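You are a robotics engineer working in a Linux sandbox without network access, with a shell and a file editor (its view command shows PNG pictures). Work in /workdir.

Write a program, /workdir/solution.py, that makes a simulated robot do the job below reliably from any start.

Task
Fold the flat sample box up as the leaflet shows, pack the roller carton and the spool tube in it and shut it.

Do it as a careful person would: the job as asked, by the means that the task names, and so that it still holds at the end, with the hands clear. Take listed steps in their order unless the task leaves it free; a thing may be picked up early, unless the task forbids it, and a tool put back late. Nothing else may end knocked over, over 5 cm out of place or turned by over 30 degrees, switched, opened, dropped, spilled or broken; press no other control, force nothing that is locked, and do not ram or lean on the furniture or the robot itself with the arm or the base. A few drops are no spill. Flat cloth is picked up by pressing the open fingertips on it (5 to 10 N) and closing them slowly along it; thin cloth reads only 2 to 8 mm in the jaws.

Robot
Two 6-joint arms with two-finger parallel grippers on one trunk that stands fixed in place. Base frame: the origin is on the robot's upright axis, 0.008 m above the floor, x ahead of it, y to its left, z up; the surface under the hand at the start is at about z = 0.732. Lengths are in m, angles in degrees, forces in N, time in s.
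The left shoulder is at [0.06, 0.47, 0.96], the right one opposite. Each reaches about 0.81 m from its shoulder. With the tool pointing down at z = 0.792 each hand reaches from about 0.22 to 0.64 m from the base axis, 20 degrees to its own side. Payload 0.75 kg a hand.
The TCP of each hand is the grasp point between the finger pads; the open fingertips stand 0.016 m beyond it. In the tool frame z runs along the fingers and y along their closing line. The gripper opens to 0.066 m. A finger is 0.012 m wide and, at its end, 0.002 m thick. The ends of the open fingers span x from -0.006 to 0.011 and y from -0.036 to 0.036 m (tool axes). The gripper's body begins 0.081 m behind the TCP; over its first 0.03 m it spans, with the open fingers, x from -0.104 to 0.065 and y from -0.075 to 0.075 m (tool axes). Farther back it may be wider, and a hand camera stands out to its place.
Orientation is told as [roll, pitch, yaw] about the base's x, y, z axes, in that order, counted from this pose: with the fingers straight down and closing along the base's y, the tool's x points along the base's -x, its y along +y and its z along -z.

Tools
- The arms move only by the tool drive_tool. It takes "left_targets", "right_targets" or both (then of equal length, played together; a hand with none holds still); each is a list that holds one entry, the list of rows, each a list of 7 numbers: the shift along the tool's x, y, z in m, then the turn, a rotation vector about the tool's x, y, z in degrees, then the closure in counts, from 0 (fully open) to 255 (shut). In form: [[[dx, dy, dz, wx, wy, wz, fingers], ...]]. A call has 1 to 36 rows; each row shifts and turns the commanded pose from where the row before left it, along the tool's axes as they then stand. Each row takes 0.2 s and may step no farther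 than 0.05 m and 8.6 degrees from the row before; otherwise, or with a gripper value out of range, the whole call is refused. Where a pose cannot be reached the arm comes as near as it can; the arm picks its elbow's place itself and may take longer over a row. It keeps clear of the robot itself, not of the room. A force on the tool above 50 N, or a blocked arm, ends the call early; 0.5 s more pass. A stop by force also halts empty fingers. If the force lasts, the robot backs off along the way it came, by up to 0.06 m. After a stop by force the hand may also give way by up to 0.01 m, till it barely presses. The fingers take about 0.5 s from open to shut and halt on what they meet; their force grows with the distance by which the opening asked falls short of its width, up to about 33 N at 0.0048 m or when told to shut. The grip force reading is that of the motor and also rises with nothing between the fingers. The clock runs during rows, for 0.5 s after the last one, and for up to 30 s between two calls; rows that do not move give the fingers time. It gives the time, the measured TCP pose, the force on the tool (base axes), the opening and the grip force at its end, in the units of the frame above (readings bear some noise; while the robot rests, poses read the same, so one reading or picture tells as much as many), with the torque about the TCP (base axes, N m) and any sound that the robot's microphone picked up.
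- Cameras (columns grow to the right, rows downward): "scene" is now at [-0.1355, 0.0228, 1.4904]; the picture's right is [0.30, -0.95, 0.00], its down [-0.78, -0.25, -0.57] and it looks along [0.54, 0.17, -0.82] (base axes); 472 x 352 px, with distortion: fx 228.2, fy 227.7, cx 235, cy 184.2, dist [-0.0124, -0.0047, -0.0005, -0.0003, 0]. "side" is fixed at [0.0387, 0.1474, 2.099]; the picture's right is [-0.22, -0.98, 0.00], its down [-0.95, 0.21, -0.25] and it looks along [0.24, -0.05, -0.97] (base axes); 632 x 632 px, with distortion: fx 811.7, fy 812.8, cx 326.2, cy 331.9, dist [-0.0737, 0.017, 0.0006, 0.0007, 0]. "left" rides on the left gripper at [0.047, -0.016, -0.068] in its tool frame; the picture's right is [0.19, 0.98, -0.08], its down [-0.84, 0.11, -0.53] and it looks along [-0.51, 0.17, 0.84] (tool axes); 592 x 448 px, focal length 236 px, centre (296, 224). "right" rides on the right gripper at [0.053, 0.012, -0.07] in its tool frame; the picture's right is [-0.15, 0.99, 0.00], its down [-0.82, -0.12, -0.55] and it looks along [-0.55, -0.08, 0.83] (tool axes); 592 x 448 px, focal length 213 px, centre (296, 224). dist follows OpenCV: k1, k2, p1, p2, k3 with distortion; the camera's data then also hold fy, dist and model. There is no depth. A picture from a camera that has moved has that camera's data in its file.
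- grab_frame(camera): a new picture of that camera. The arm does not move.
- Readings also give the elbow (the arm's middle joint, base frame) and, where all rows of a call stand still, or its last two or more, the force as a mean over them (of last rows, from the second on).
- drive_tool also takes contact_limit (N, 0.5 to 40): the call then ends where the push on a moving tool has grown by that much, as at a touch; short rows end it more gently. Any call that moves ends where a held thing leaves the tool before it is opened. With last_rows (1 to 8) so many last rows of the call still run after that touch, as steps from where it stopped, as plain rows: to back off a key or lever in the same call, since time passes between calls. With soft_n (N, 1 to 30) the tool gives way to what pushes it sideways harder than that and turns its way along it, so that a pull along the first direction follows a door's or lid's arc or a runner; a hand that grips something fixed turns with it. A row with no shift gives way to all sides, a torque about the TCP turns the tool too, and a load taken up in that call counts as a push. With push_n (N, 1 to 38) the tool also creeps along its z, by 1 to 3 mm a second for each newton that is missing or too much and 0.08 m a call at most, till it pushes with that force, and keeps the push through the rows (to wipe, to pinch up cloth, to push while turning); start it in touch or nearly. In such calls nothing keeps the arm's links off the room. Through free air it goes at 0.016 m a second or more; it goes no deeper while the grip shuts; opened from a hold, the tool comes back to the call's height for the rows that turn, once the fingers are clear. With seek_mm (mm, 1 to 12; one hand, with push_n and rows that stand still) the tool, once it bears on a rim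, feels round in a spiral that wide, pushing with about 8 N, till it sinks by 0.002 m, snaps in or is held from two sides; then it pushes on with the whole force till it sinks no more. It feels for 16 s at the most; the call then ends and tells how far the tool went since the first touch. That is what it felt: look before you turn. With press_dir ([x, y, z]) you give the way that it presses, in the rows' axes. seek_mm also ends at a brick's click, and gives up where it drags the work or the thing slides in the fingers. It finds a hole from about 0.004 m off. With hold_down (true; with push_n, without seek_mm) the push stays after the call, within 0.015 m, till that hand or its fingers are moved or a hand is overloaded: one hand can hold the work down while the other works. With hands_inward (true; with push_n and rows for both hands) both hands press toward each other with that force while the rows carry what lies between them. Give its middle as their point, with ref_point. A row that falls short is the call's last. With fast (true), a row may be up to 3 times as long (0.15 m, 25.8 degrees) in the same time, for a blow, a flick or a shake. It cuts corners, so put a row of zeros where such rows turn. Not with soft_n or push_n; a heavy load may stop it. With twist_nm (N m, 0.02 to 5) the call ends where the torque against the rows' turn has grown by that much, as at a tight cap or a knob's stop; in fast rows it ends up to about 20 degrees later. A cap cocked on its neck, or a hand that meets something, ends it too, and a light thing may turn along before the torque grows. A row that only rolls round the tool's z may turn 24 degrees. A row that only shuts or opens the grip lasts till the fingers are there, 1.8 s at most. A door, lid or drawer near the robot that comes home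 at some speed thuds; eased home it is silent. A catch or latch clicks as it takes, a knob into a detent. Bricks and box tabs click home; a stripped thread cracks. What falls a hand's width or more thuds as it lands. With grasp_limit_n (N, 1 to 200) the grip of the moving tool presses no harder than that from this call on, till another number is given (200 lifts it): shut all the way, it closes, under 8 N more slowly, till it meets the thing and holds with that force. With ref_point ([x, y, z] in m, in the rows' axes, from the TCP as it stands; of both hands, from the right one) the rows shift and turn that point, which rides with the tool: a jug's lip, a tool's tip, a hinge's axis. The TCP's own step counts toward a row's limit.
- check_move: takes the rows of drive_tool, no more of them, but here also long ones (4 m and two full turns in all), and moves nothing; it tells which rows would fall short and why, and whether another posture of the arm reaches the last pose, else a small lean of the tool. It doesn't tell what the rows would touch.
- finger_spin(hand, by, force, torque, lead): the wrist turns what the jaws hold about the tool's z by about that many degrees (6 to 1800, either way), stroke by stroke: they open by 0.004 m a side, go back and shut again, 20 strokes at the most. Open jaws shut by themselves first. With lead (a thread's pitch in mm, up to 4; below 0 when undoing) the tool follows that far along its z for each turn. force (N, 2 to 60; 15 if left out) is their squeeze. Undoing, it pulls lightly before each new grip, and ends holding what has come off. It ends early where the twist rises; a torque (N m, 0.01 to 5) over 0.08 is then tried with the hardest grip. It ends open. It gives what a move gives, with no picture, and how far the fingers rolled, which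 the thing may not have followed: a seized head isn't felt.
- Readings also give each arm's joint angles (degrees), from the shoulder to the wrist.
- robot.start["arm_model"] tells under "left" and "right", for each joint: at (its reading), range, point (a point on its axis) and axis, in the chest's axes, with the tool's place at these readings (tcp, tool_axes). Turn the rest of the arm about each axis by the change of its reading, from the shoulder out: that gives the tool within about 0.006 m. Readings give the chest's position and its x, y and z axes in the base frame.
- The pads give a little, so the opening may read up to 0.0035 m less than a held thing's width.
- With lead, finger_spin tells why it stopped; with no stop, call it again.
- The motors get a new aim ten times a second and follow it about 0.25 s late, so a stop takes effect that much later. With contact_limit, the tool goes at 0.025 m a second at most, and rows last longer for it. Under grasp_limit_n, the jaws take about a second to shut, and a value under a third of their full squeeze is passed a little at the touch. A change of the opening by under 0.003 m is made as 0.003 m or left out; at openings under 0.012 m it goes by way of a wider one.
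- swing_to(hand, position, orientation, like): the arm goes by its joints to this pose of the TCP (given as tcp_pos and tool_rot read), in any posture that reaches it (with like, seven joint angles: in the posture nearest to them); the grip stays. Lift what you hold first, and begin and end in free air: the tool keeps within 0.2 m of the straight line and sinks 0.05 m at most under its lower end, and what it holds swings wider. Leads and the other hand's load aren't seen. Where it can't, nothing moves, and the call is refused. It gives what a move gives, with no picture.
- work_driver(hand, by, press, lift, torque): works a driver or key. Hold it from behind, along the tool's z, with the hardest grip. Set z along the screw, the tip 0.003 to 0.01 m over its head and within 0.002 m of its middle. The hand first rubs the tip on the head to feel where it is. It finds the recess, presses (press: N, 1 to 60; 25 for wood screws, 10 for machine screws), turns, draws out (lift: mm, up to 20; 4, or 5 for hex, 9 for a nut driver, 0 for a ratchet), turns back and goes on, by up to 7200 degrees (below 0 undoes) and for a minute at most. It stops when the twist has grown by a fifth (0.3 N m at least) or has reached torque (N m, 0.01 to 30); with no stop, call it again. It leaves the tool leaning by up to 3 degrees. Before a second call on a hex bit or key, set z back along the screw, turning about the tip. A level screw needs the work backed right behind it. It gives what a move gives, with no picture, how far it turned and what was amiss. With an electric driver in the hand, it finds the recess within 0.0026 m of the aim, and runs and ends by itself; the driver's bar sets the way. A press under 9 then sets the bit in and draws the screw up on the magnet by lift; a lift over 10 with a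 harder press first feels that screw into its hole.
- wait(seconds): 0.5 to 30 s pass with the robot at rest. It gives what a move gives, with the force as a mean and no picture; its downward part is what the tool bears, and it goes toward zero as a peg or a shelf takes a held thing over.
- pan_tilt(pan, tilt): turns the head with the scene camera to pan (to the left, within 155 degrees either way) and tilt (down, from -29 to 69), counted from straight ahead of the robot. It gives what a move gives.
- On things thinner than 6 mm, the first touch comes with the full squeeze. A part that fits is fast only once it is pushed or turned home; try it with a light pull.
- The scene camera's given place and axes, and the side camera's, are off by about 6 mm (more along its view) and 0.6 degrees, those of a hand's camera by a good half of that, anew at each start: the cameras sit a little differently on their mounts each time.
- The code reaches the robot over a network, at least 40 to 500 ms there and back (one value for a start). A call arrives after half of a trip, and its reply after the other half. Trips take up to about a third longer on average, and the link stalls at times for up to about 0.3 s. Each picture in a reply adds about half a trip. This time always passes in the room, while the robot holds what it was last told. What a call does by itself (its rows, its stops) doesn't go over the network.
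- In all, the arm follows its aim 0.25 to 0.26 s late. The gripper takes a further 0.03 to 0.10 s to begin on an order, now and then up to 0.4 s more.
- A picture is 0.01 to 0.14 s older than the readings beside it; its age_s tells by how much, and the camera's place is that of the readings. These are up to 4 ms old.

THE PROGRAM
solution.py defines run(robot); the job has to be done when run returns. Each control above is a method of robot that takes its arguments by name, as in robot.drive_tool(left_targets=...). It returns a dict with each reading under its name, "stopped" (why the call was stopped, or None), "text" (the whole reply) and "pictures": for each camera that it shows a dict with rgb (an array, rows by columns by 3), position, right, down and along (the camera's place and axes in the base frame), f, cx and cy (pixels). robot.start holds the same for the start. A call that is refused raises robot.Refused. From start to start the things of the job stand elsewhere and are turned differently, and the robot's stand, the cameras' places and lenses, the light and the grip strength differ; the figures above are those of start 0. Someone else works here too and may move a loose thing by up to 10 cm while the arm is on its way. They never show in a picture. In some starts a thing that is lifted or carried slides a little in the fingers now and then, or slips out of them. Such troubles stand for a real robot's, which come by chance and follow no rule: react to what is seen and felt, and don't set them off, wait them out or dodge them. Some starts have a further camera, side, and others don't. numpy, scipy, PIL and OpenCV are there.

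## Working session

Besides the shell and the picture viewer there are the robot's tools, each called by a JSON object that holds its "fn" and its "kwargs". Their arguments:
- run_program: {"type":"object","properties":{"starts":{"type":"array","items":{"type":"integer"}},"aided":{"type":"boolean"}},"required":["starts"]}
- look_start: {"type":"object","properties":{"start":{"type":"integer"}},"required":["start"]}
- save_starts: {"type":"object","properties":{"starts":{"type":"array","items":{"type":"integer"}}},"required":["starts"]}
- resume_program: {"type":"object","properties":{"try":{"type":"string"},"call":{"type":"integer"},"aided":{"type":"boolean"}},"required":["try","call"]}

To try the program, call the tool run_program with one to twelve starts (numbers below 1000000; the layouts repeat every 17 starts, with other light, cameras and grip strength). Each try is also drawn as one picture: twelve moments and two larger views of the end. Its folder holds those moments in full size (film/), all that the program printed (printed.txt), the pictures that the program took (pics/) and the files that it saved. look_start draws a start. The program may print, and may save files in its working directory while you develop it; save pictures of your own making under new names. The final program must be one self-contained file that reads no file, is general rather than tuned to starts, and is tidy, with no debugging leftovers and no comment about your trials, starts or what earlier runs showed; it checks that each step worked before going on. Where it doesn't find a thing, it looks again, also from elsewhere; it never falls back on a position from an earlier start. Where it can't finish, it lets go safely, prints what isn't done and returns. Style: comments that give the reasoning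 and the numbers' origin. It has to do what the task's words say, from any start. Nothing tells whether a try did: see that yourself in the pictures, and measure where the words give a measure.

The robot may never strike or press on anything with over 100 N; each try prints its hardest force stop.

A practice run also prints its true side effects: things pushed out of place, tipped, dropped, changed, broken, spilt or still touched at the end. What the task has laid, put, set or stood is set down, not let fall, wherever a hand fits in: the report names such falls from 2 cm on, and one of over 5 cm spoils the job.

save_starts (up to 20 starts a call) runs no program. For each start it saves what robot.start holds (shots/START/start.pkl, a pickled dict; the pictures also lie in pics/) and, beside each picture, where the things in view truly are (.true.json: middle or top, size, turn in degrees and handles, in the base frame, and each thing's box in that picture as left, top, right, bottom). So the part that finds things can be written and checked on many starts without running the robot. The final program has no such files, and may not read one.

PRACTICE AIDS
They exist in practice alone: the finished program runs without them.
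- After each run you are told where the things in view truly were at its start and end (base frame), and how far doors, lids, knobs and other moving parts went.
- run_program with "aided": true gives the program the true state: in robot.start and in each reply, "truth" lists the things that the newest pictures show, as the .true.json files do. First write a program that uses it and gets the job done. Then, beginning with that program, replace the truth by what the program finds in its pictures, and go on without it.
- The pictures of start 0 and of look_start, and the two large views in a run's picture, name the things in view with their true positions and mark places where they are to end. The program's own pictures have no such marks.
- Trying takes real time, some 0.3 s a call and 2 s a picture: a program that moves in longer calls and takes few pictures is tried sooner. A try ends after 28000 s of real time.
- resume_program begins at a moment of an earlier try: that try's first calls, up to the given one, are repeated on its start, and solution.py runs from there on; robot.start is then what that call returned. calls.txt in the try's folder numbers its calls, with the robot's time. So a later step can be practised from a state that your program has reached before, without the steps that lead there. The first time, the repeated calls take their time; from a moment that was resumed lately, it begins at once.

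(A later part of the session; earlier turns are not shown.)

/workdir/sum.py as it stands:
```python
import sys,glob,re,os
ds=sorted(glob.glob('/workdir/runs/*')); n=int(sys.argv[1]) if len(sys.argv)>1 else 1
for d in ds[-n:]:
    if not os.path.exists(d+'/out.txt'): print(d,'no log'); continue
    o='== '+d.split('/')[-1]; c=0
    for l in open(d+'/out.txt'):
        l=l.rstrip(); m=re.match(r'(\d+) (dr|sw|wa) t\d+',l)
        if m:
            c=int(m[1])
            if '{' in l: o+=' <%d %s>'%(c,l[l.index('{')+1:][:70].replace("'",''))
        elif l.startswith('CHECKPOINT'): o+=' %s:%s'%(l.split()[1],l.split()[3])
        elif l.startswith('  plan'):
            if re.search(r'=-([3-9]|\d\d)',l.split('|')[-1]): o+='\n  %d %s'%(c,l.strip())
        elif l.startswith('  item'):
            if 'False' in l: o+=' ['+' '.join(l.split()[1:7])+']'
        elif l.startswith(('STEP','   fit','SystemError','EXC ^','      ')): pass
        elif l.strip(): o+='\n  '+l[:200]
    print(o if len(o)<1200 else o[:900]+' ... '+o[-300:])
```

{"fn": "run_program", "kwargs": {"starts": [5,10,11,13,19,24,26,31], "aided": true}}

```text
start 5: the program ran to its end; ended at 1180 s after 469 calls; force stops 0; side effects: none; picture: runs/050_start5/film.png
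truly, at the start (base frame, m): flat sample box middle [0.332, -0.153, 0.734], turned 119.0 degrees; roller carton middle [0.582, 0.022, 0.743], turned 58.0 degrees; flat sample box inside top [0.331, -0.154, 0.736], turned 119.0 degrees; spool tube middle [0.365, 0.123, 0.744], turned -128.0 degrees; leaflet middle [0.507, -0.358, 0.866], turned -133.0 degrees; flat sample box left side middle [0.385, -0.25, 0.734], turned to 0.0 degrees (shut 90.0, open 0.0); flat sample box left back ear middle [0.3, -0.297, 0.734], turned to 0.0 degrees (shut 90.0, open 0.0); flat sample box left front ear middle [0.473, -0.202, 0.734], turned to -0.0 degrees (shut 90.0, open 0.0); flat sample box back wall middle [0.246, -0.2, 0.734], turned to -0.0 degrees (shut 90.0, open 0.0); flat sample box left lid wing middle [0.21, -0.334, 0.734], turned to 0.0 degrees (shut 90.0, open 0.0); flat sample box front wall middle [0.418, -0.105, 0.734], turned to -0.0 degrees (shut 90.0, open 0.0); flat sample box wall top middle [0.442, -0.092, 0.734], turned to -0.0 degrees (shut 90.0, open 0.0); flat sample box right front ear middle [0.366, -0.008, 0.734], turned to -0.0 degrees (shut 90.0, open 0.0); flat sample box right side middle [0.279, -0.056, 0.734], turned to 0.0 degrees (shut 90.0, open 0.0); flat sample box inner wall middle [0.466, -0.079, 0.734], turned to 0.0 degrees (shut 90.0, open 0.0); flat sample box lid middle [0.164, -0.245, 0.734], turned to 0.0 degrees (shut 90.0, open 0.0)
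truly, at the end (base frame, m): flat sample box middle [0.364, 0.008, 0.734], turned 166.0 degrees; roller carton middle [0.364, 0.021, 0.746], turned -14.0 degrees; flat sample box inside top [0.363, 0.007, 0.736], turned 166.0 degrees; spool tube middle [0.35, -0.027, 0.747], turned 166.0 degrees; leaflet middle [0.508, -0.36, 0.866], turned -133.0 degrees; flat sample box right back ear middle [0.288, -0.046, 0.759], turned to 89.6 degrees (shut 90.0, open 0.0); flat sample box back wall middle [0.346, -0.064, 0.759], turned to 90.0 degrees (shut 90.0, open 0.0); flat sample box left back ear middle [0.404, -0.075, 0.759], turned to 89.6 degrees (shut 90.0, open 0.0); flat sample box lid middle [0.362, 0.003, 0.782], turned to 90.7 degrees (shut 90.0, open 0.0); flat sample box right lid wing middle [0.283, 0.026, 0.763], turned to 87.7 degrees (shut 90.0, open 0.0); flat sample box right side middle [0.279, 0.029, 0.759], turned to 89.2 degrees (shut 90.0, open 0.0); flat sample box left lid wing middle [0.443, -0.014, 0.763], turned to 87.7 degrees (shut 90.0, open 0.0); flat sample box right front ear middle [0.325, 0.091, 0.759], turned to 89.6 degrees (shut 90.0, open 0.0); flat sample box left side middle [0.448, -0.013, 0.759], turned to 89.2 degrees (shut 90.0, open 0.0); flat sample box wall top middle [0.381, 0.077, 0.783], turned to 88.4 degrees (shut 90.0, open 0.0)
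truly, parts that move: flat sample box left side turns from 90 (shut) to 0 (open) degrees: 0 at the start, 0 to 129.3 on the way, 89.2 at the end; flat sample box left back ear turns from 90 (shut) to 0 (open) degrees: 0 at the start, -0.9 to 129.4 on the way, 89.6 at the end; flat sample box left front ear turns from 90 (shut) to 0 (open) degrees: -0 at the start, -0.7 to 129.2 on the way, 89.6 at the end; flat sample box back wall turns from 90 (shut) to 0 (open) degrees: -0 at the start, -1.3 to 90.5 on the way, 90 at the end; flat sample box left lid wing turns from 90 (shut) to 0 (open) degrees: 0 at the start, -0.2 to 100.9 on the way, 87.7 at the end; flat sample box front wall turns from 90 (shut) to 0 (open) degrees: -0 at the start, -0.1 to 90.7 on the way, 89.4 at the end; flat sample box wall top turns from 90 (shut) to 0 (open) degrees: -0 at the start, -0.1 to 97.8 on the way, 88.4 at the end; flat sample box right front ear turns from 90 (shut) to 0 (open) degrees: -0 at the start, -0 to 130.3 on the way, 89.6 at the end
DONE

start 10: the program ran to its end; ended at 1296 s after 467 calls; force stops 0; side effects: sample carton is still touched; picture: runs/050_start10/film.png
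truly, at the start (base frame, m): flat sample box middle [0.424, -0.06, 0.74], turned 171.0 degrees; roller carton middle [0.443, 0.253, 0.748], turned 38.0 degrees; flat sample box inside top [0.424, -0.062, 0.741], turned 171.0 degrees; spool tube middle [0.319, 0.177, 0.749], turned 81.0 degrees; flat sample box right side middle [0.314, -0.043, 0.74], turned to 0.0 degrees (shut 90.0, open 0.0); flat sample box right back ear middle [0.3, -0.14, 0.74], turned to 0.0 degrees (shut 90.0, open 0.0); flat sample box right front ear middle [0.33, 0.056, 0.74], turned to -0.0 degrees (shut 90.0, open 0.0); flat sample box back wall middle [0.409, -0.157, 0.74], turned to -0.0 degrees (shut 90.0, open 0.0); flat sample box right lid wing middle [0.295, -0.237, 0.74], turned to 0.0 degrees (shut 90.0, open 0.0); flat sample box front wall middle [0.439, 0.037, 0.74], turned to -0.0 degrees (shut 90.0, open 0.0); flat sample box wall top middle [0.443, 0.064, 0.74], turned to -0.0 degrees (shut 90.0, open 0.0); flat sample box lid middle [0.395, -0.249, 0.74], turned to 0.0 degrees (shut 90.0, open 0.0); flat sample box inner wall middle [0.447, 0.091, 0.74], turned to 0.0 degrees (shut 90.0, open 0.0); flat sample box left side middle [0.533, -0.077, 0.74], turned to 0.0 degrees (shut 90.0, open 0.0); flat sample box left back ear middle [0.518, -0.173, 0.74], turned to 0.0 degrees (shut 90.0, open 0.0); flat sample box left front ear middle [0.548, 0.022, 0.74], turned to -0.0 degrees (shut 90.0, open 0.0)
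truly, at the end (base frame, m): flat sample box middle [0.318, -0.084, 0.74], turned 172.0 degrees; roller carton middle [0.316, -0.071, 0.751], turned -8.0 degrees; flat sample box inside top [0.318, -0.086, 0.741], turned 172.0 degrees; spool tube middle [0.311, -0.122, 0.752], turned -8.0 degrees; flat sample box inner wall middle [0.328, -0.018, 0.764], turned to 88.6 degrees (shut 90.0, open 0.0); flat sample box left lid wing middle [0.396, -0.221, 0.842], turned to 38.8 degrees (shut 90.0, open 0.0); flat sample box wall top middle [0.328, -0.014, 0.788], turned to 90.5 degrees (shut 90.0, open 0.0); flat sample box front wall middle [0.329, -0.011, 0.764], turned to 89.4 degrees (shut 90.0, open 0.0); flat sample box left front ear middle [0.385, -0.022, 0.764], turned to 89.6 degrees (shut 90.0, open 0.0); flat sample box right front ear middle [0.271, -0.006, 0.764], turned to 89.6 degrees (shut 90.0, open 0.0); flat sample box left side middle [0.404, -0.096, 0.764], turned to 89.5 degrees (shut 90.0, open 0.0); flat sample box right side middle [0.232, -0.072, 0.764], turned to 89.2 degrees (shut 90.0, open 0.0); flat sample box lid middle [0.3, -0.217, 0.836], turned to 31.3 degrees (shut 90.0, open 0.0); flat sample box left back ear middle [0.367, -0.165, 0.764], turned to 85.4 degrees (shut 90.0, open 0.0); flat sample box right back ear middle [0.249, -0.148, 0.764], turned to 85.1 degrees (shut 90.0, open 0.0); flat sample box back wall middle [0.305, -0.176, 0.755], turned to 39.4 degrees (shut 90.0, open 0.0)
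truly, parts that move: flat sample box right side turns from 90 (shut) to 0 (open) degrees: 0 at the start, 0 to 128 on the way, 89.2 at the end; flat sample box right back ear turns from 90 (shut) to 0 (open) degrees: 0 at the start, 0 to 129.6 on the way, 85.1 at the end; flat sample box right front ear turns from 90 (shut) to 0 (open) degrees: -0 at the start, -0 to 129.7 on the way, 89.6 at the end; flat sample box back wall turns from 90 (shut) to 0 (open) degrees: -0 at the start, -1.4 to 90.6 on the way, 39.4 at the end; flat sample box right lid wing turns from 90 (shut) to 0 (open) degrees: 0 at the start, 0 to 101.5 on the way, 38.7 at the end; flat sample box front wall turns from 90 (shut) to 0 (open) degrees: -0 at the start, -0.3 to 90.8 on the way, 89.4 at the end; flat sample box wall top turns from 90 (shut) to 0 (open) degrees: -0 at the start, -0.1 to 97.6 on the way, 90.5 at the end; flat sample box lid turns from 90 (shut) to 0 (open) degrees: 0 at the start, -0.6 to 62.4 on the way, 31.3 at the end
EXC

start 11: the program ran to its end; ended at 410 s after 201 calls; force stops 0; side effects: none; picture: runs/050_start11/film.png
truly, at the start (base frame, m): flat sample box middle [0.424, -0.187, 0.741], turned 178.0 degrees; roller carton middle [0.559, 0.043, 0.75], turned -113.0 degrees; flat sample box inside top [0.424, -0.188, 0.743], turned 178.0 degrees; spool tube middle [0.341, 0.074, 0.751], turned -58.0 degrees; flat sample box back wall middle [0.42, -0.285, 0.741], turned to -0.0 degrees (shut 90.0, open 0.0); flat sample box left back ear middle [0.531, -0.288, 0.741], turned to 0.0 degrees (shut 90.0, open 0.0); leaflet middle [0.676, -0.291, 0.873], turned -101.0 degrees; flat sample box left side middle [0.535,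 -0.191, 0.741], turned to 0.0 degrees (shut 90.0, open 0.0); flat sample box lid middle [0.417, -0.378, 0.741], turned to 0.0 degrees (shut 90.0, open 0.0); flat sample box left lid wing middle [0.517, -0.385, 0.741], turned to 0.0 degrees (shut 90.0, open 0.0); flat sample box right back ear middle [0.31, -0.28, 0.741], turned to 0.0 degrees (shut 90.0, open 0.0); flat sample box right side middle [0.314, -0.182, 0.741], turned to 0.0 degrees (shut 90.0, open 0.0); flat sample box right lid wing middle [0.317, -0.377, 0.741], turned to 0.0 degrees (shut 90.0, open 0.0); flat sample box front wall middle [0.428, -0.088, 0.741], turned to -0.0 degrees (shut 90.0, open 0.0); flat sample box lid flap middle [0.413, -0.466, 0.741], turned to 0.0 degrees (shut 90.0, open 0.0); flat sample box left front ear middle [0.539, -0.091, 0.741], turned to -0.0 degrees (shut 90.0, open 0.0)
truly, at the end (base frame, m): flat sample box middle [0.348, -0.075, 0.741], turned 175.0 degrees; roller carton middle [0.537, 0.274, 0.75], turned -60.0 degrees; flat sample box inside top [0.348, -0.076, 0.743], turned 175.0 degrees; spool tube middle [0.359, 0.294, 0.751], turned 0.0 degrees; flat sample box back wall middle [0.339, -0.172, 0.741], turned to 0.0 degrees (shut 90.0, open 0.0); flat sample box right back ear middle [0.245, -0.163, 0.764], turned to 0.0 degrees (shut 90.0, open 0.0); flat sample box right side middle [0.254, -0.066, 0.764], turned to 71.1 degrees (shut 90.0, open 0.0); flat sample box left back ear middle [0.449, -0.182, 0.748], turned to 0.0 degrees (shut 90.0, open 0.0); flat sample box left side middle [0.458, -0.084, 0.748], turned to 15.3 degrees (shut 90.0, open 0.0); flat sample box lid middle [0.331, -0.265, 0.741], turned to -0.0 degrees (shut 90.0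, open 0.0); flat sample box front wall middle [0.357, 0.023, 0.741], turned to 0.2 degrees (shut 90.0, open 0.0); flat sample box right lid wing middle [0.231, -0.259, 0.741], turned to 0.0 degrees (shut 90.0, open 0.0); flat sample box right front ear middle [0.263, 0.033, 0.764], turned to 0.0 degrees (shut 90.0, open 0.0); flat sample box left lid wing middle [0.43, -0.277, 0.741], turned to 0.1 degrees (shut 90.0, open 0.0); flat sample box wall top middle [0.359, 0.051, 0.742], turned to -0.0 degrees (shut 90.0, open 0.0); flat sample box left front ear middle [0.466, 0.015, 0.748], turned to 0.1 degrees (shut 90.0, open 0.0)
truly, parts that move: flat sample box back wall turns from 90 (shut) to 0 (open) degrees: -0 at the start, -0 to 0.1 on the way, 0 at the end; flat sample box left back ear turns from 90 (shut) to 0 (open) degrees: 0 at the start, 0 to 0 on the way, 0 at the end; flat sample box left side turns from 90 (shut) to 0 (open) degrees: 0 at the start, 0 to 43.6 on the way, 15.3 at the end; flat sample box lid turns from 90 (shut) to 0 (open) degrees: 0 at the start, -0.1 to 0 on the way, -0 at the end; flat sample box left lid wing turns from 90 (shut) to 0 (open) degrees: 0 at the start, 0 to 0.1 on the way, 0.1 at the end; flat sample box right back ear turns from 90 (shut) to 0 (open) degrees: 0 at the start, 0 to 0 on the way, 0 at the end; flat sample box right side turns from 90 (shut) to 0 (open) degrees: 0 at the start, 0 to 122.5 on the way, 71.1 at the end; flat sample box right lid wing turns from 90 (shut) to 0 (open) degrees: 0 at the start, 0 to 0 on the way, 0 at the end
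EXC

start 13: the program ran to its end; ended at 530 s after 266 calls; force stops 2, the hardest at 52 N; side effects: the hand isn't clear of sample box; picture: runs/050_start13/film.png
truly, at the start (base frame, m): flat sample box middle [0.42, -0.037, 0.735], turned 148.0 degrees; roller carton middle [0.435, 0.181, 0.744], turned 43.0 degrees; flat sample box inside top [0.419, -0.038, 0.737], turned 148.0 degrees; spool tube middle [0.6, 0.228, 0.745], turned 26.0 degrees; flat sample box back wall middle [0.367, -0.12, 0.735], turned to -0.0 degrees (shut 90.0, open 0.0); flat sample box right back ear middle [0.274, -0.061, 0.735], turned to 0.0 degrees (shut 90.0, open 0.0); flat sample box lid middle [0.318, -0.199, 0.735], turned to 0.0 degrees (shut 90.0, open 0.0); flat sample box right lid wing middle [0.231, -0.148, 0.735], turned to 0.0 degrees (shut 90.0, open 0.0); flat sample box right side middle [0.326, 0.022, 0.735], turned to 0.0 degrees (shut 90.0, open 0.0); flat sample box left back ear middle [0.461, -0.178, 0.735], turned to 0.0 degrees (shut 90.0, open 0.0); flat sample box left lid wing middle [0.401, -0.254, 0.735], turned to 0.0 degrees (shut 90.0, open 0.0); flat sample box right front ear middle [0.379, 0.107, 0.735], turned to -0.0 degrees (shut 90.0, open 0.0); flat sample box lid flap middle [0.271, -0.274, 0.735], turned to 0.0 degrees (shut 90.0, open 0.0); flat sample box left side middle [0.513, -0.095, 0.735], turned to 0.0 degrees (shut 90.0, open 0.0); flat sample box inner wall middle [0.501, 0.093, 0.735], turned to 0.0 degrees (shut 90.0, open 0.0); flat sample box front wall middle [0.472, 0.047, 0.735], turned to -0.0 degrees (shut 90.0, open 0.0)
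truly, at the end (base frame, m): flat sample box middle [0.359, -0.02, 0.735], turned 166.0 degrees; roller carton middle [0.434, 0.323, 0.744], turned 180.0 degrees; flat sample box inside top [0.359, -0.022, 0.737], turned 166.0 degrees; spool tube middle [0.6, 0.228, 0.745], turned 26.0 degrees; flat sample box left back ear middle [0.443, -0.142, 0.736], turned to 0.1 degrees (shut 90.0, open 0.0); flat sample box left side middle [0.467, -0.047, 0.736], turned to 1.1 degrees (shut 90.0, open 0.0); flat sample box back wall middle [0.336, -0.116, 0.735], turned to 0.0 degrees (shut 90.0, open 0.0); flat sample box left lid wing middle [0.41, -0.233, 0.735], turned to 0.2 degrees (shut 90.0, open 0.0); flat sample box left front ear middle [0.49, 0.05, 0.736], turned to 0.1 degrees (shut 90.0, open 0.0); flat sample box lid middle [0.313, -0.206, 0.735], turned to -0.0 degrees (shut 90.0, open 0.0); flat sample box front wall middle [0.382, 0.075, 0.735], turned to 0.1 degrees (shut 90.0, open 0.0); flat sample box wall top middle [0.389, 0.102, 0.735], turned to -0.0 degrees (shut 90.0, open 0.0); flat sample box right back ear middle [0.245, -0.093, 0.758], turned to 0.1 degrees (shut 90.0, open 0.0); flat sample box right side middle [0.268, 0.002, 0.758], turned to 71.7 degrees (shut 90.0, open 0.0); flat sample box inner wall middle [0.395, 0.128, 0.735], turned to -0.0 degrees (shut 90.0, open 0.0); flat sample box right front ear middle [0.292, 0.099, 0.758], turned to 0.1 degrees (shut 90.0, open 0.0)
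truly, parts that move: flat sample box back wall turns from 90 (shut) to 0 (open) degrees: -0 at the start, -0 to 0.1 on the way, 0 at the end; flat sample box right back ear turns from 90 (shut) to 0 (open) degrees: 0 at the start, 0 to 0.1 on the way, 0.1 at the end; flat sample box lid turns from 90 (shut) to 0 (open) degrees: 0 at the start, 0 to 0 on the way, -0 at the end; flat sample box right lid wing turns from 90 (shut) to 0 (open) degrees: 0 at the start, 0 to 0.1 on the way, 0.1 at the end; flat sample box right side turns from 90 (shut) to 0 (open) degrees: 0 at the start, 0 to 122.7 on the way, 71.7 at the end; flat sample box left back ear turns from 90 (shut) to 0 (open) degrees: 0 at the start, 0 to 0.2 on the way, 0.1 at the end; flat sample box left lid wing turns from 90 (shut) to 0 (open) degrees: 0 at the start, 0 to 0.2 on the way, 0.2 at the end; flat sample box right front ear turns from 90 (shut) to 0 (open) degrees: -0 at the start, -0 to 0.1 on the way, 0.1 at the end
EXC

start 19: the program ran to its end; ended at 1257 s after 487 calls; force stops 0; side effects: none; picture: runs/050_start19/film.png
truly, at the start (base frame, m): flat sample box middle [0.258, -0.182, 0.736], turned 142.0 degrees; roller carton middle [0.405, 0.094, 0.744], turned -62.0 degrees; flat sample box inside top [0.257, -0.184, 0.737], turned 142.0 degrees; spool tube middle [0.468, -0.046, 0.745], turned -165.0 degrees; flat sample box inner wall middle [0.352, -0.062, 0.736], turned to 0.0 degrees (shut 90.0, open 0.0); flat sample box wall top middle [0.336, -0.084, 0.736], turned to -0.0 degrees (shut 90.0, open 0.0); leaflet middle [0.506, -0.478, 0.867], turned -134.0 degrees; flat sample box right front ear middle [0.233, -0.035, 0.736], turned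 to -0.0 degrees (shut 90.0, open 0.0); flat sample box front wall middle [0.319, -0.105, 0.736], turned to -0.0 degrees (shut 90.0, open 0.0); flat sample box left front ear middle [0.407, -0.172, 0.736], turned to -0.0 degrees (shut 90.0, open 0.0); flat sample box right side middle [0.171, -0.114, 0.736], turned to 0.0 degrees (shut 90.0, open 0.0); flat sample box left back ear middle [0.284, -0.327, 0.736], turned to 0.0 degrees (shut 90.0, open 0.0); flat sample box left side middle [0.345, -0.251, 0.736], turned to 0.0 degrees (shut 90.0, open 0.0); flat sample box left lid wing middle [0.217, -0.397, 0.736], turned to 0.0 degrees (shut 90.0, open 0.0); flat sample box back wall middle [0.197, -0.26, 0.736], turned to -0.0 degrees (shut 90.0, open 0.0); flat sample box lid middle [0.14, -0.333, 0.736], turned to 0.0 degrees (shut 90.0, open 0.0)
truly, at the end (base frame, m): flat sample box middle [0.367, 0.012, 0.736], turned 167.0 degrees; roller carton middle [0.367, 0.029, 0.747], turned 168.0 degrees; flat sample box inside top [0.366, 0.011, 0.737], turned 167.0 degrees; spool tube middle [0.357, -0.023, 0.748], turned 167.0 degrees; flat sample box back wall middle [0.35, -0.06, 0.76], turned to 90.4 degrees (shut 90.0, open 0.0); flat sample box left back ear middle [0.409, -0.07, 0.76], turned to 89.9 degrees (shut 90.0, open 0.0); leaflet middle [0.506, -0.478, 0.867], turned -134.0 degrees; flat sample box lid middle [0.366, 0.008, 0.783], turned to 89.8 degrees (shut 90.0, open 0.0); flat sample box right lid wing middle [0.286, 0.029, 0.765], turned to 87.6 degrees (shut 90.0, open 0.0); flat sample box right side middle [0.282, 0.032, 0.76], turned to 89.1 degrees (shut 90.0, open 0.0); flat sample box right front ear middle [0.326, 0.094, 0.76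], turned to 89.6 degrees (shut 90.0, open 0.0); flat sample box left lid wing middle [0.447, -0.008, 0.765], turned to 87.6 degrees (shut 90.0, open 0.0); flat sample box wall top middle [0.382, 0.082, 0.784], turned to 87.8 degrees (shut 90.0, open 0.0); flat sample box left side middle [0.451, -0.007, 0.76], turned to 89.1 degrees (shut 90.0, open 0.0)
truly, parts that move: flat sample box inner wall turns from 90 (shut) to 0 (open) degrees: 0 at the start, 0 to 111.3 on the way, 91.3 at the end; flat sample box wall top turns from 90 (shut) to 0 (open) degrees: -0 at the start, -0.1 to 97.6 on the way, 87.8 at the end; flat sample box right front ear turns from 90 (shut) to 0 (open) degrees: -0 at the start, -0 to 128.6 on the way, 89.6 at the end; flat sample box front wall turns from 90 (shut) to 0 (open) degrees: -0 at the start, -0.8 to 90.7 on the way, 89.4 at the end; flat sample box left front ear turns from 90 (shut) to 0 (open) degrees: -0 at the start, -0 to 129.4 on the way, 89.6 at the end; flat sample box right side turns from 90 (shut) to 0 (open) degrees: 0 at the start, 0 to 121.7 on the way, 89.1 at the end; flat sample box left back ear turns from 90 (shut) to 0 (open) degrees: 0 at the start, -0.8 to 128.8 on the way, 89.9 at the end; flat sample box left side turns from 90 (shut) to 0 (open) degrees: 0 at the start, 0 to 129.9 on the way, 89.1 at the end
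DONE

start 24: the program ran to its end; ended at 1423 s after 563 calls; force stops 1, the hardest at 50 N; side effects: none; picture: runs/050_start24/film.png
truly, at the start (base frame, m): flat sample box middle [0.478, -0.097, 0.737], turned 176.0 degrees; roller carton middle [0.63, 0.241, 0.746], turned -93.0 degrees; flat sample box inside top [0.478, -0.099, 0.739], turned 176.0 degrees; spool tube middle [0.461, 0.215, 0.747], turned -34.0 degrees; flat sample box right side middle [0.368, -0.09, 0.737], turned to 0.0 degrees (shut 90.0, open 0.0); flat sample box right back ear middle [0.362, -0.187, 0.737], turned to 0.0 degrees (shut 90.0, open 0.0); flat sample box right front ear middle [0.375, 0.01, 0.737], turned to -0.0 degrees (shut 90.0, open 0.0); flat sample box back wall middle [0.472, -0.195, 0.737], turned to -0.0 degrees (shut 90.0, open 0.0); flat sample box right lid wing middle [0.365, -0.284, 0.737], turned to 0.0 degrees (shut 90.0, open 0.0); flat sample box front wall middle [0.485, 0.001, 0.737], turned to -0.0 degrees (shut 90.0, open 0.0); flat sample box wall top middle [0.487, 0.028, 0.737], turned to -0.0 degrees (shut 90.0, open 0.0); flat sample box lid middle [0.465, -0.288, 0.737], turned to 0.0 degrees (shut 90.0, open 0.0); flat sample box inner wall middle [0.489, 0.055, 0.737], turned to 0.0 degrees (shut 90.0, open 0.0); flat sample box left side middle [0.589, -0.105, 0.737], turned to 0.0 degrees (shut 90.0, open 0.0); flat sample box left back ear middle [0.582, -0.202, 0.737], turned to 0.0 degrees (shut 90.0, open 0.0); flat sample box left front ear middle [0.596, -0.005, 0.737], turned to -0.0 degrees (shut 90.0, open 0.0)
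truly, at the end (base frame, m): flat sample box middle [0.364, 0.01, 0.737], turned 165.0 degrees; roller carton middle [0.364, 0.016, 0.749], turned -14.0 degrees; flat sample box inside top [0.363, 0.009, 0.739], turned 165.0 degrees; spool tube middle [0.349, -0.028, 0.75], turned -16.0 degrees; flat sample box right back ear middle [0.287, -0.042, 0.761], turned to 89.7 degrees (shut 90.0, open 0.0); flat sample box back wall middle [0.344, -0.061, 0.761], turned to 90.2 degrees (shut 90.0, open 0.0); flat sample box left back ear middle [0.402, -0.074, 0.761], turned to 89.7 degrees (shut 90.0, open 0.0); flat sample box lid middle [0.362, 0.006, 0.785], turned to 90.1 degrees (shut 90.0, open 0.0); flat sample box right lid wing middle [0.283, 0.031, 0.767], turned to 87.7 degrees (shut 90.0, open 0.0); flat sample box right side middle [0.28, 0.033, 0.761], turned to 89.1 degrees (shut 90.0, open 0.0); flat sample box left lid wing middle [0.443, -0.013, 0.767], turned to 87.7 degrees (shut 90.0, open 0.0); flat sample box right front ear middle [0.327, 0.094, 0.762], turned to 89.6 degrees (shut 90.0, open 0.0); flat sample box left side middle [0.447, -0.013, 0.761], turned to 89.1 degrees (shut 90.0, open 0.0); flat sample box wall top middle [0.382, 0.079, 0.785], turned to 88.1 degrees (shut 90.0, open 0.0)
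truly, parts that move: flat sample box right side turns from 90 (shut) to 0 (open) degrees: 0 at the start, 0 to 120.9 on the way, 89.1 at the end; flat sample box right back ear turns from 90 (shut) to 0 (open) degrees: 0 at the start, -0.1 to 129.3 on the way, 89.7 at the end; flat sample box right front ear turns from 90 (shut) to 0 (open) degrees: -0 at the start, -0 to 129.4 on the way, 89.6 at the end; flat sample box back wall turns from 90 (shut) to 0 (open) degrees: -0 at the start, -1.2 to 90.5 on the way, 90.2 at the end; flat sample box right lid wing turns from 90 (shut) to 0 (open) degrees: 0 at the start, 0 to 109.8 on the way, 87.7 at the end; flat sample box front wall turns from 90 (shut) to 0 (open) degrees: -0 at the start, -1.1 to 90.7 on the way, 89.4 at the end; flat sample box wall top turns from 90 (shut) to 0 (open) degrees: -0 at the start, -0.1 to 97.9 on the way, 88.1 at the end; flat sample box lid turns from 90 (shut) to 0 (open) degrees: 0 at the start, -0.3 to 90.1 on the way, 90.1 at the end
DONE

start 26: the program ran to its end; ended at 1612 s after 575 calls; force stops 1, the hardest at 50 N; side effects: none; picture: runs/050_start26/film.png
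truly, at the start (base frame, m): flat sample box middle [0.461, -0.133, 0.743], turned 167.0 degrees; roller carton middle [0.554, 0.09, 0.752], turned -32.0 degrees; flat sample box inside top [0.46, -0.134, 0.745], turned 167.0 degrees; spool tube middle [0.265, -0.004, 0.753], turned 107.0 degrees; flat sample box right front ear middle [0.375, -0.011, 0.743], turned to -0.0 degrees (shut 90.0, open 0.0); flat sample box lid middle [0.419, -0.319, 0.743], turned to 0.0 degrees (shut 90.0, open 0.0); flat sample box back wall middle [0.439, -0.229, 0.743], turned to -0.0 degrees (shut 90.0, open 0.0); flat sample box inner wall middle [0.494, 0.016, 0.743], turned to 0.0 degrees (shut 90.0, open 0.0); flat sample box wall top middle [0.488, -0.01, 0.743], turned to -0.0 degrees (shut 90.0, open 0.0); flat sample box right lid wing middle [0.32, -0.3, 0.743], turned to 0.0 degrees (shut 90.0, open 0.0); flat sample box right side middle [0.353, -0.108, 0.743], turned to 0.0 degrees (shut 90.0, open 0.0); flat sample box lid flap middle [0.399, -0.406, 0.743], turned to 0.0 degrees (shut 90.0, open 0.0); flat sample box front wall middle [0.482, -0.037, 0.743], turned to -0.0 degrees (shut 90.0, open 0.0); flat sample box left lid wing middle [0.516, -0.344, 0.743], turned to 0.0 degrees (shut 90.0, open 0.0); flat sample box right back ear middle [0.332, -0.204, 0.743], turned to 0.0 degrees (shut 90.0, open 0.0); flat sample box left back ear middle [0.547, -0.252, 0.743], turned to 0.0 degrees (shut 90.0, open 0.0)
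truly, at the end (base frame, m): flat sample box middle [0.365, 0.004, 0.743], turned 165.0 degrees; roller carton middle [0.37, 0.01, 0.755], turned 166.0 degrees; flat sample box inside top [0.365, 0.002, 0.745], turned 165.0 degrees; spool tube middle [0.358, -0.033, 0.756], turned 166.0 degrees; flat sample box right back ear middle [0.289, -0.05, 0.768], turned to 89.6 degrees (shut 90.0, open 0.0); flat sample box back wall middle [0.347, -0.068, 0.767], turned to 90.1 degrees (shut 90.0, open 0.0); flat sample box left back ear middle [0.405, -0.08, 0.768], turned to 89.6 degrees (shut 90.0, open 0.0); flat sample box lid middle [0.364, -0.001, 0.791], turned to 89.9 degrees (shut 90.0, open 0.0); flat sample box right lid wing middle [0.285, 0.023, 0.773], turned to 87.6 degrees (shut 90.0, open 0.0); flat sample box right side middle [0.281, 0.026, 0.767], turned to 89.1 degrees (shut 90.0, open 0.0); flat sample box left lid wing middle [0.445, -0.019, 0.773], turned to 87.6 degrees (shut 90.0, open 0.0); flat sample box right front ear middle [0.327, 0.087, 0.768], turned to 89.6 degrees (shut 90.0, open 0.0); flat sample box left side middle [0.449, -0.018, 0.767], turned to 89.1 degrees (shut 90.0, open 0.0); flat sample box wall top middle [0.383, 0.073, 0.791], turned to 88.1 degrees (shut 90.0, open 0.0)
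truly, parts that move: flat sample box right front ear turns from 90 (shut) to 0 (open) degrees: -0 at the start, -0 to 129.7 on the way, 89.6 at the end; flat sample box lid turns from 90 (shut) to 0 (open) degrees: 0 at the start, -0.3 to 89.9 on the way, 89.9 at the end; flat sample box back wall turns from 90 (shut) to 0 (open) degrees: -0 at the start, -1.2 to 90.5 on the way, 90.1 at the end; flat sample box inner wall turns from 90 (shut) to 0 (open) degrees: 0 at the start, 0 to 110.8 on the way, 91.1 at the end; flat sample box wall top turns from 90 (shut) to 0 (open) degrees: -0 at the start, -0.1 to 97.4 on the way, 88.1 at the end; flat sample box right lid wing turns from 90 (shut) to 0 (open) degrees: 0 at the start, 0 to 109.2 on the way, 87.6 at the end; flat sample box right side turns from 90 (shut) to 0 (open) degrees: 0 at the start, 0 to 122.3 on the way, 89.1 at the end; flat sample box lid flap turns from 90 (shut) to 0 (open) degrees: 0 at the start, -19 to 107.1 on the way, 90.3 at the end
DONE

start 31: the program ran to its end; ended at 1016 s after 408 calls; force stops 0; side effects: none; picture: runs/050_start31/film.png
truly, at the start (base frame, m): flat sample box middle [0.321, 0.046, 0.736], turned -170.0 degrees; roller carton middle [0.463, 0.329, 0.744], turned 140.0 degrees; flat sample box inside top [0.322, 0.044, 0.737], turned -170.0 degrees; spool tube middle [0.254, 0.283, 0.745], turned -157.0 degrees; flat sample box back wall middle [0.339, -0.051, 0.736], turned to -0.0 degrees (shut 90.0, open 0.0); flat sample box left side middle [0.43, 0.066, 0.736], turned to 0.0 degrees (shut 90.0, open 0.0); flat sample box left back ear middle [0.448, -0.03, 0.736], turned to 0.0 degrees (shut 90.0, open 0.0); flat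 sample box right side middle [0.212, 0.026, 0.736], turned to 0.0 degrees (shut 90.0, open 0.0); flat sample box front wall middle [0.303, 0.142, 0.736], turned to -0.0 degrees (shut 90.0, open 0.0); flat sample box right back ear middle [0.23, -0.07, 0.736], turned to 0.0 degrees (shut 90.0, open 0.0); flat sample box lid middle [0.356, -0.142, 0.736], turned to 0.0 degrees (shut 90.0, open 0.0); flat sample box left front ear middle [0.412, 0.164, 0.736], turned to -0.0 degrees (shut 90.0, open 0.0); flat sample box wall top middle [0.299, 0.169, 0.736], turned to -0.0 degrees (shut 90.0, open 0.0); flat sample box left lid wing middle [0.455, -0.127, 0.736], turned to 0.0 degrees (shut 90.0, open 0.0); flat sample box right front ear middle [0.194, 0.124, 0.736], turned to -0.0 degrees (shut 90.0, open 0.0); flat sample box inner wall middle [0.294, 0.196, 0.736], turned to 0.0 degrees (shut 90.0, open 0.0)
truly, at the end (base frame, m): flat sample box middle [0.361, 0.008, 0.736], turned 161.0 degrees; roller carton middle [0.365, 0.023, 0.747], turned -18.0 degrees; spool tube middle [0.351, -0.028, 0.748], turned -19.0 degrees; flat sample box right back ear middle [0.282, -0.04, 0.76], turned to 89.5 degrees (shut 90.0, open 0.0); flat sample box back wall middle [0.337, -0.062, 0.76], turned to 89.3 degrees (shut 90.0, open 0.0); flat sample box lid middle [0.359, 0.003, 0.783], turned to 91.7 degrees (shut 90.0, open 0.0); flat sample box right lid wing middle [0.281, 0.032, 0.764], turned to 87.7 degrees (shut 90.0, open 0.0); flat sample box right side middle [0.279, 0.036, 0.76], turned to 89.3 degrees (shut 90.0, open 0.0); flat sample box left lid wing middle [0.438, -0.021, 0.764], turned to 87.7 degrees (shut 90.0, open 0.0); flat sample box right front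 ear middle [0.329, 0.094, 0.76], turned to 89.6 degrees (shut 90.0, open 0.0); flat sample box left side middle [0.443, -0.019, 0.76], turned to 89.2 degrees (shut 90.0, open 0.0); flat sample box wall top middle [0.383, 0.076, 0.784], turned to 89.7 degrees (shut 90.0, open 0.0)
truly, parts that move: flat sample box back wall turns from 90 (shut) to 0 (open) degrees: -0 at the start, -2.1 to 90.5 on the way, 89.3 at the end; flat sample box left side turns from 90 (shut) to 0 (open) degrees: 0 at the start, 0 to 129.2 on the way, 89.2 at the end; flat sample box left back ear turns from 90 (shut) to 0 (open) degrees: 0 at the start, 0 to 129.2 on the way, 85 at the end; flat sample box right side turns from 90 (shut) to 0 (open) degrees: 0 at the start, 0 to 128.5 on the way, 89.3 at the end; flat sample box front wall turns from 90 (shut) to 0 (open) degrees: -0 at the start, -1.6 to 90.7 on the way, 89.4 at the end; flat sample box right back ear turns from 90 (shut) to 0 (open) degrees: 0 at the start, 0 to 130.5 on the way, 89.5 at the end; flat sample box lid turns from 90 (shut) to 0 (open) degrees: 0 at the start, -0.2 to 91.7 on the way, 91.7 at the end; flat sample box left front ear turns from 90 (shut) to 0 (open) degrees: -0 at the start, -0.1 to 129.2 on the way, 89.6 at the end
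DONE
```

```bash
cd /workdir && python3 sum.py 8
```

```text
== 050_start10 1:19 2:44 3:112 4:168 5:197 6:225 7:245 <263 heard: click, click}> 8:274 9:300 10:345 11:360 12:375
  MISHAP 403 a wing sits on a side @ shut>tuck_wings
  MISHAP 438 a wing sits on a side @ shut>tuck_wings
  MISHAP 467 the fingers have missed the card @ shut>bend_wing>bend>pinch
== 050_start11 1:18
  29 plan carry the roller carton right (1, -45, -10, -22) 42 0 | reach=-47 wrist=9 3s 2:55 3:122
  161 plan take a side left 0.3 side- 1 40 -20 | reach=12 deck=-13 card=6 3s
  MISHAP 163 there is no room to take a side @ second_side>raise_side>take_side>choose
  180 plan take a side left 0.3 side- 1 40 -20 | reach=12 deck=-13 card=6 3s
  MISHAP 182 there is no room to take a side @ second_side>raise_side>take_side>choose
  199 plan take a side left 0.3 side- 1 40 -20 | reach=12 deck=-13 card=6 3s
  MISHAP 201 there is no room to take a side @ second_side>raise_side>take_side>choose
== 050_start13 1:18 2:31
  MISHAP 161 a side does not stay up @ first_side>raise_side 3:219 <239 stopped: stopped in row 9 (right hand): the force on the tool passe>
  MISHAP 239 stopped in row 9 (right hand): the force on the tool passed its limit at 52 N (the readings are from after the stop); the commanded pose is now the me @ second_side>raise_side>lever>move>dr <266 stopped: stopped in row 9 (right hand): the force on the tool passe>
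  MISHAP 266 stopped in row 9 (right hand): the force on the tool passed its limit at 52 N (the readings are from after the stop); the commanded pose is now the me @ second_side>raise_side>lever>move>dr
== 050_start19 1:18
  MISHAP 30 stopped in row 11 (left hand): the held thing left the tool; the commanded pose is now the measured one @ make_room>set_aside>carry>move>drive
  MISHAP 46 stopped in row 6 (left hand): the held thing left the tool; the commanded pose is now the measured one @ make_room>set_aside>carry>move>drive 2:77 3:148 4:220 5:249 6:277 7:297 <327 heard: click, click}> 8:341 9:368 10:412 11:427 12:444 13:484
  DONE 2
== 050_start24 1:18 2:31 3:105
  126 plan take a side left 0.3 side- -1 20 -20 | deck=-8 3s 4:170 5:199 <222 left hand out of reach, approached as far as the arm can: "row 1 (ro> 6:229 7:250 <268 heard: click, click}> 8:279 <296 stopped: stopped in row 30 (left hand): the force on the tool passe>
  MISHAP 296 stopped in row 30 (left hand): the force on the tool passed its limit at 50 N (the readings are from after the stop); the commanded pose is now the me @ raise_back>move>drive 9:332 <383 heard: click, click}> 10:385 11:400 12:415
  MISHAP 435 a wing sits on a side @ shut>tuck_wings <509 heard: click, click}> 13:560
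  DONE 2
== 050_start26 1:18 2:43 3:112 4:181 5:215 6:243 7:263 <282 heard: click, click}> 8:293 <310 stopped: stopped in row 30 (left hand): the force on the tool passe>
  MISHAP 310 stopped in row 30 (left hand): the force on the tool passed its limit at 50 N (the readings are from after the stop); the commanded pose is now the me @ raise_back>move>drive 9:345 10:390 11:405 12:420
  MISHAP 449 a wing sits on a side @ shut>tuck_wings 13:572
  DONE 2
== 050_start31 1:18 2:19 3:87 4:142 5:171 6:199 7:219 <237 heard: click, click}> 8:248 9:274 10:328 11:343 12:358 13:405
  DONE 0
== 050_start5 1:18 2:31 3:101 4:155 5:183 6:211 7:232 <249 heard: click, click}> 8:260 9:286 10:348 <357 stopped: stopped in row 5 (right hand): the arm was blocked (hand o>
  MISHAP 357 stopped in row 5 (right hand): the arm was blocked (hand on something outside); the commanded pose is now the measured one @ pack>carry>move>drive
  MISHAP 376 stopped in row 8 (right hand): the held thing left the tool; the commanded pose is now the measured one @ pack>carry>move>drive 11:402 12:418 13:466
  DONE 2
```

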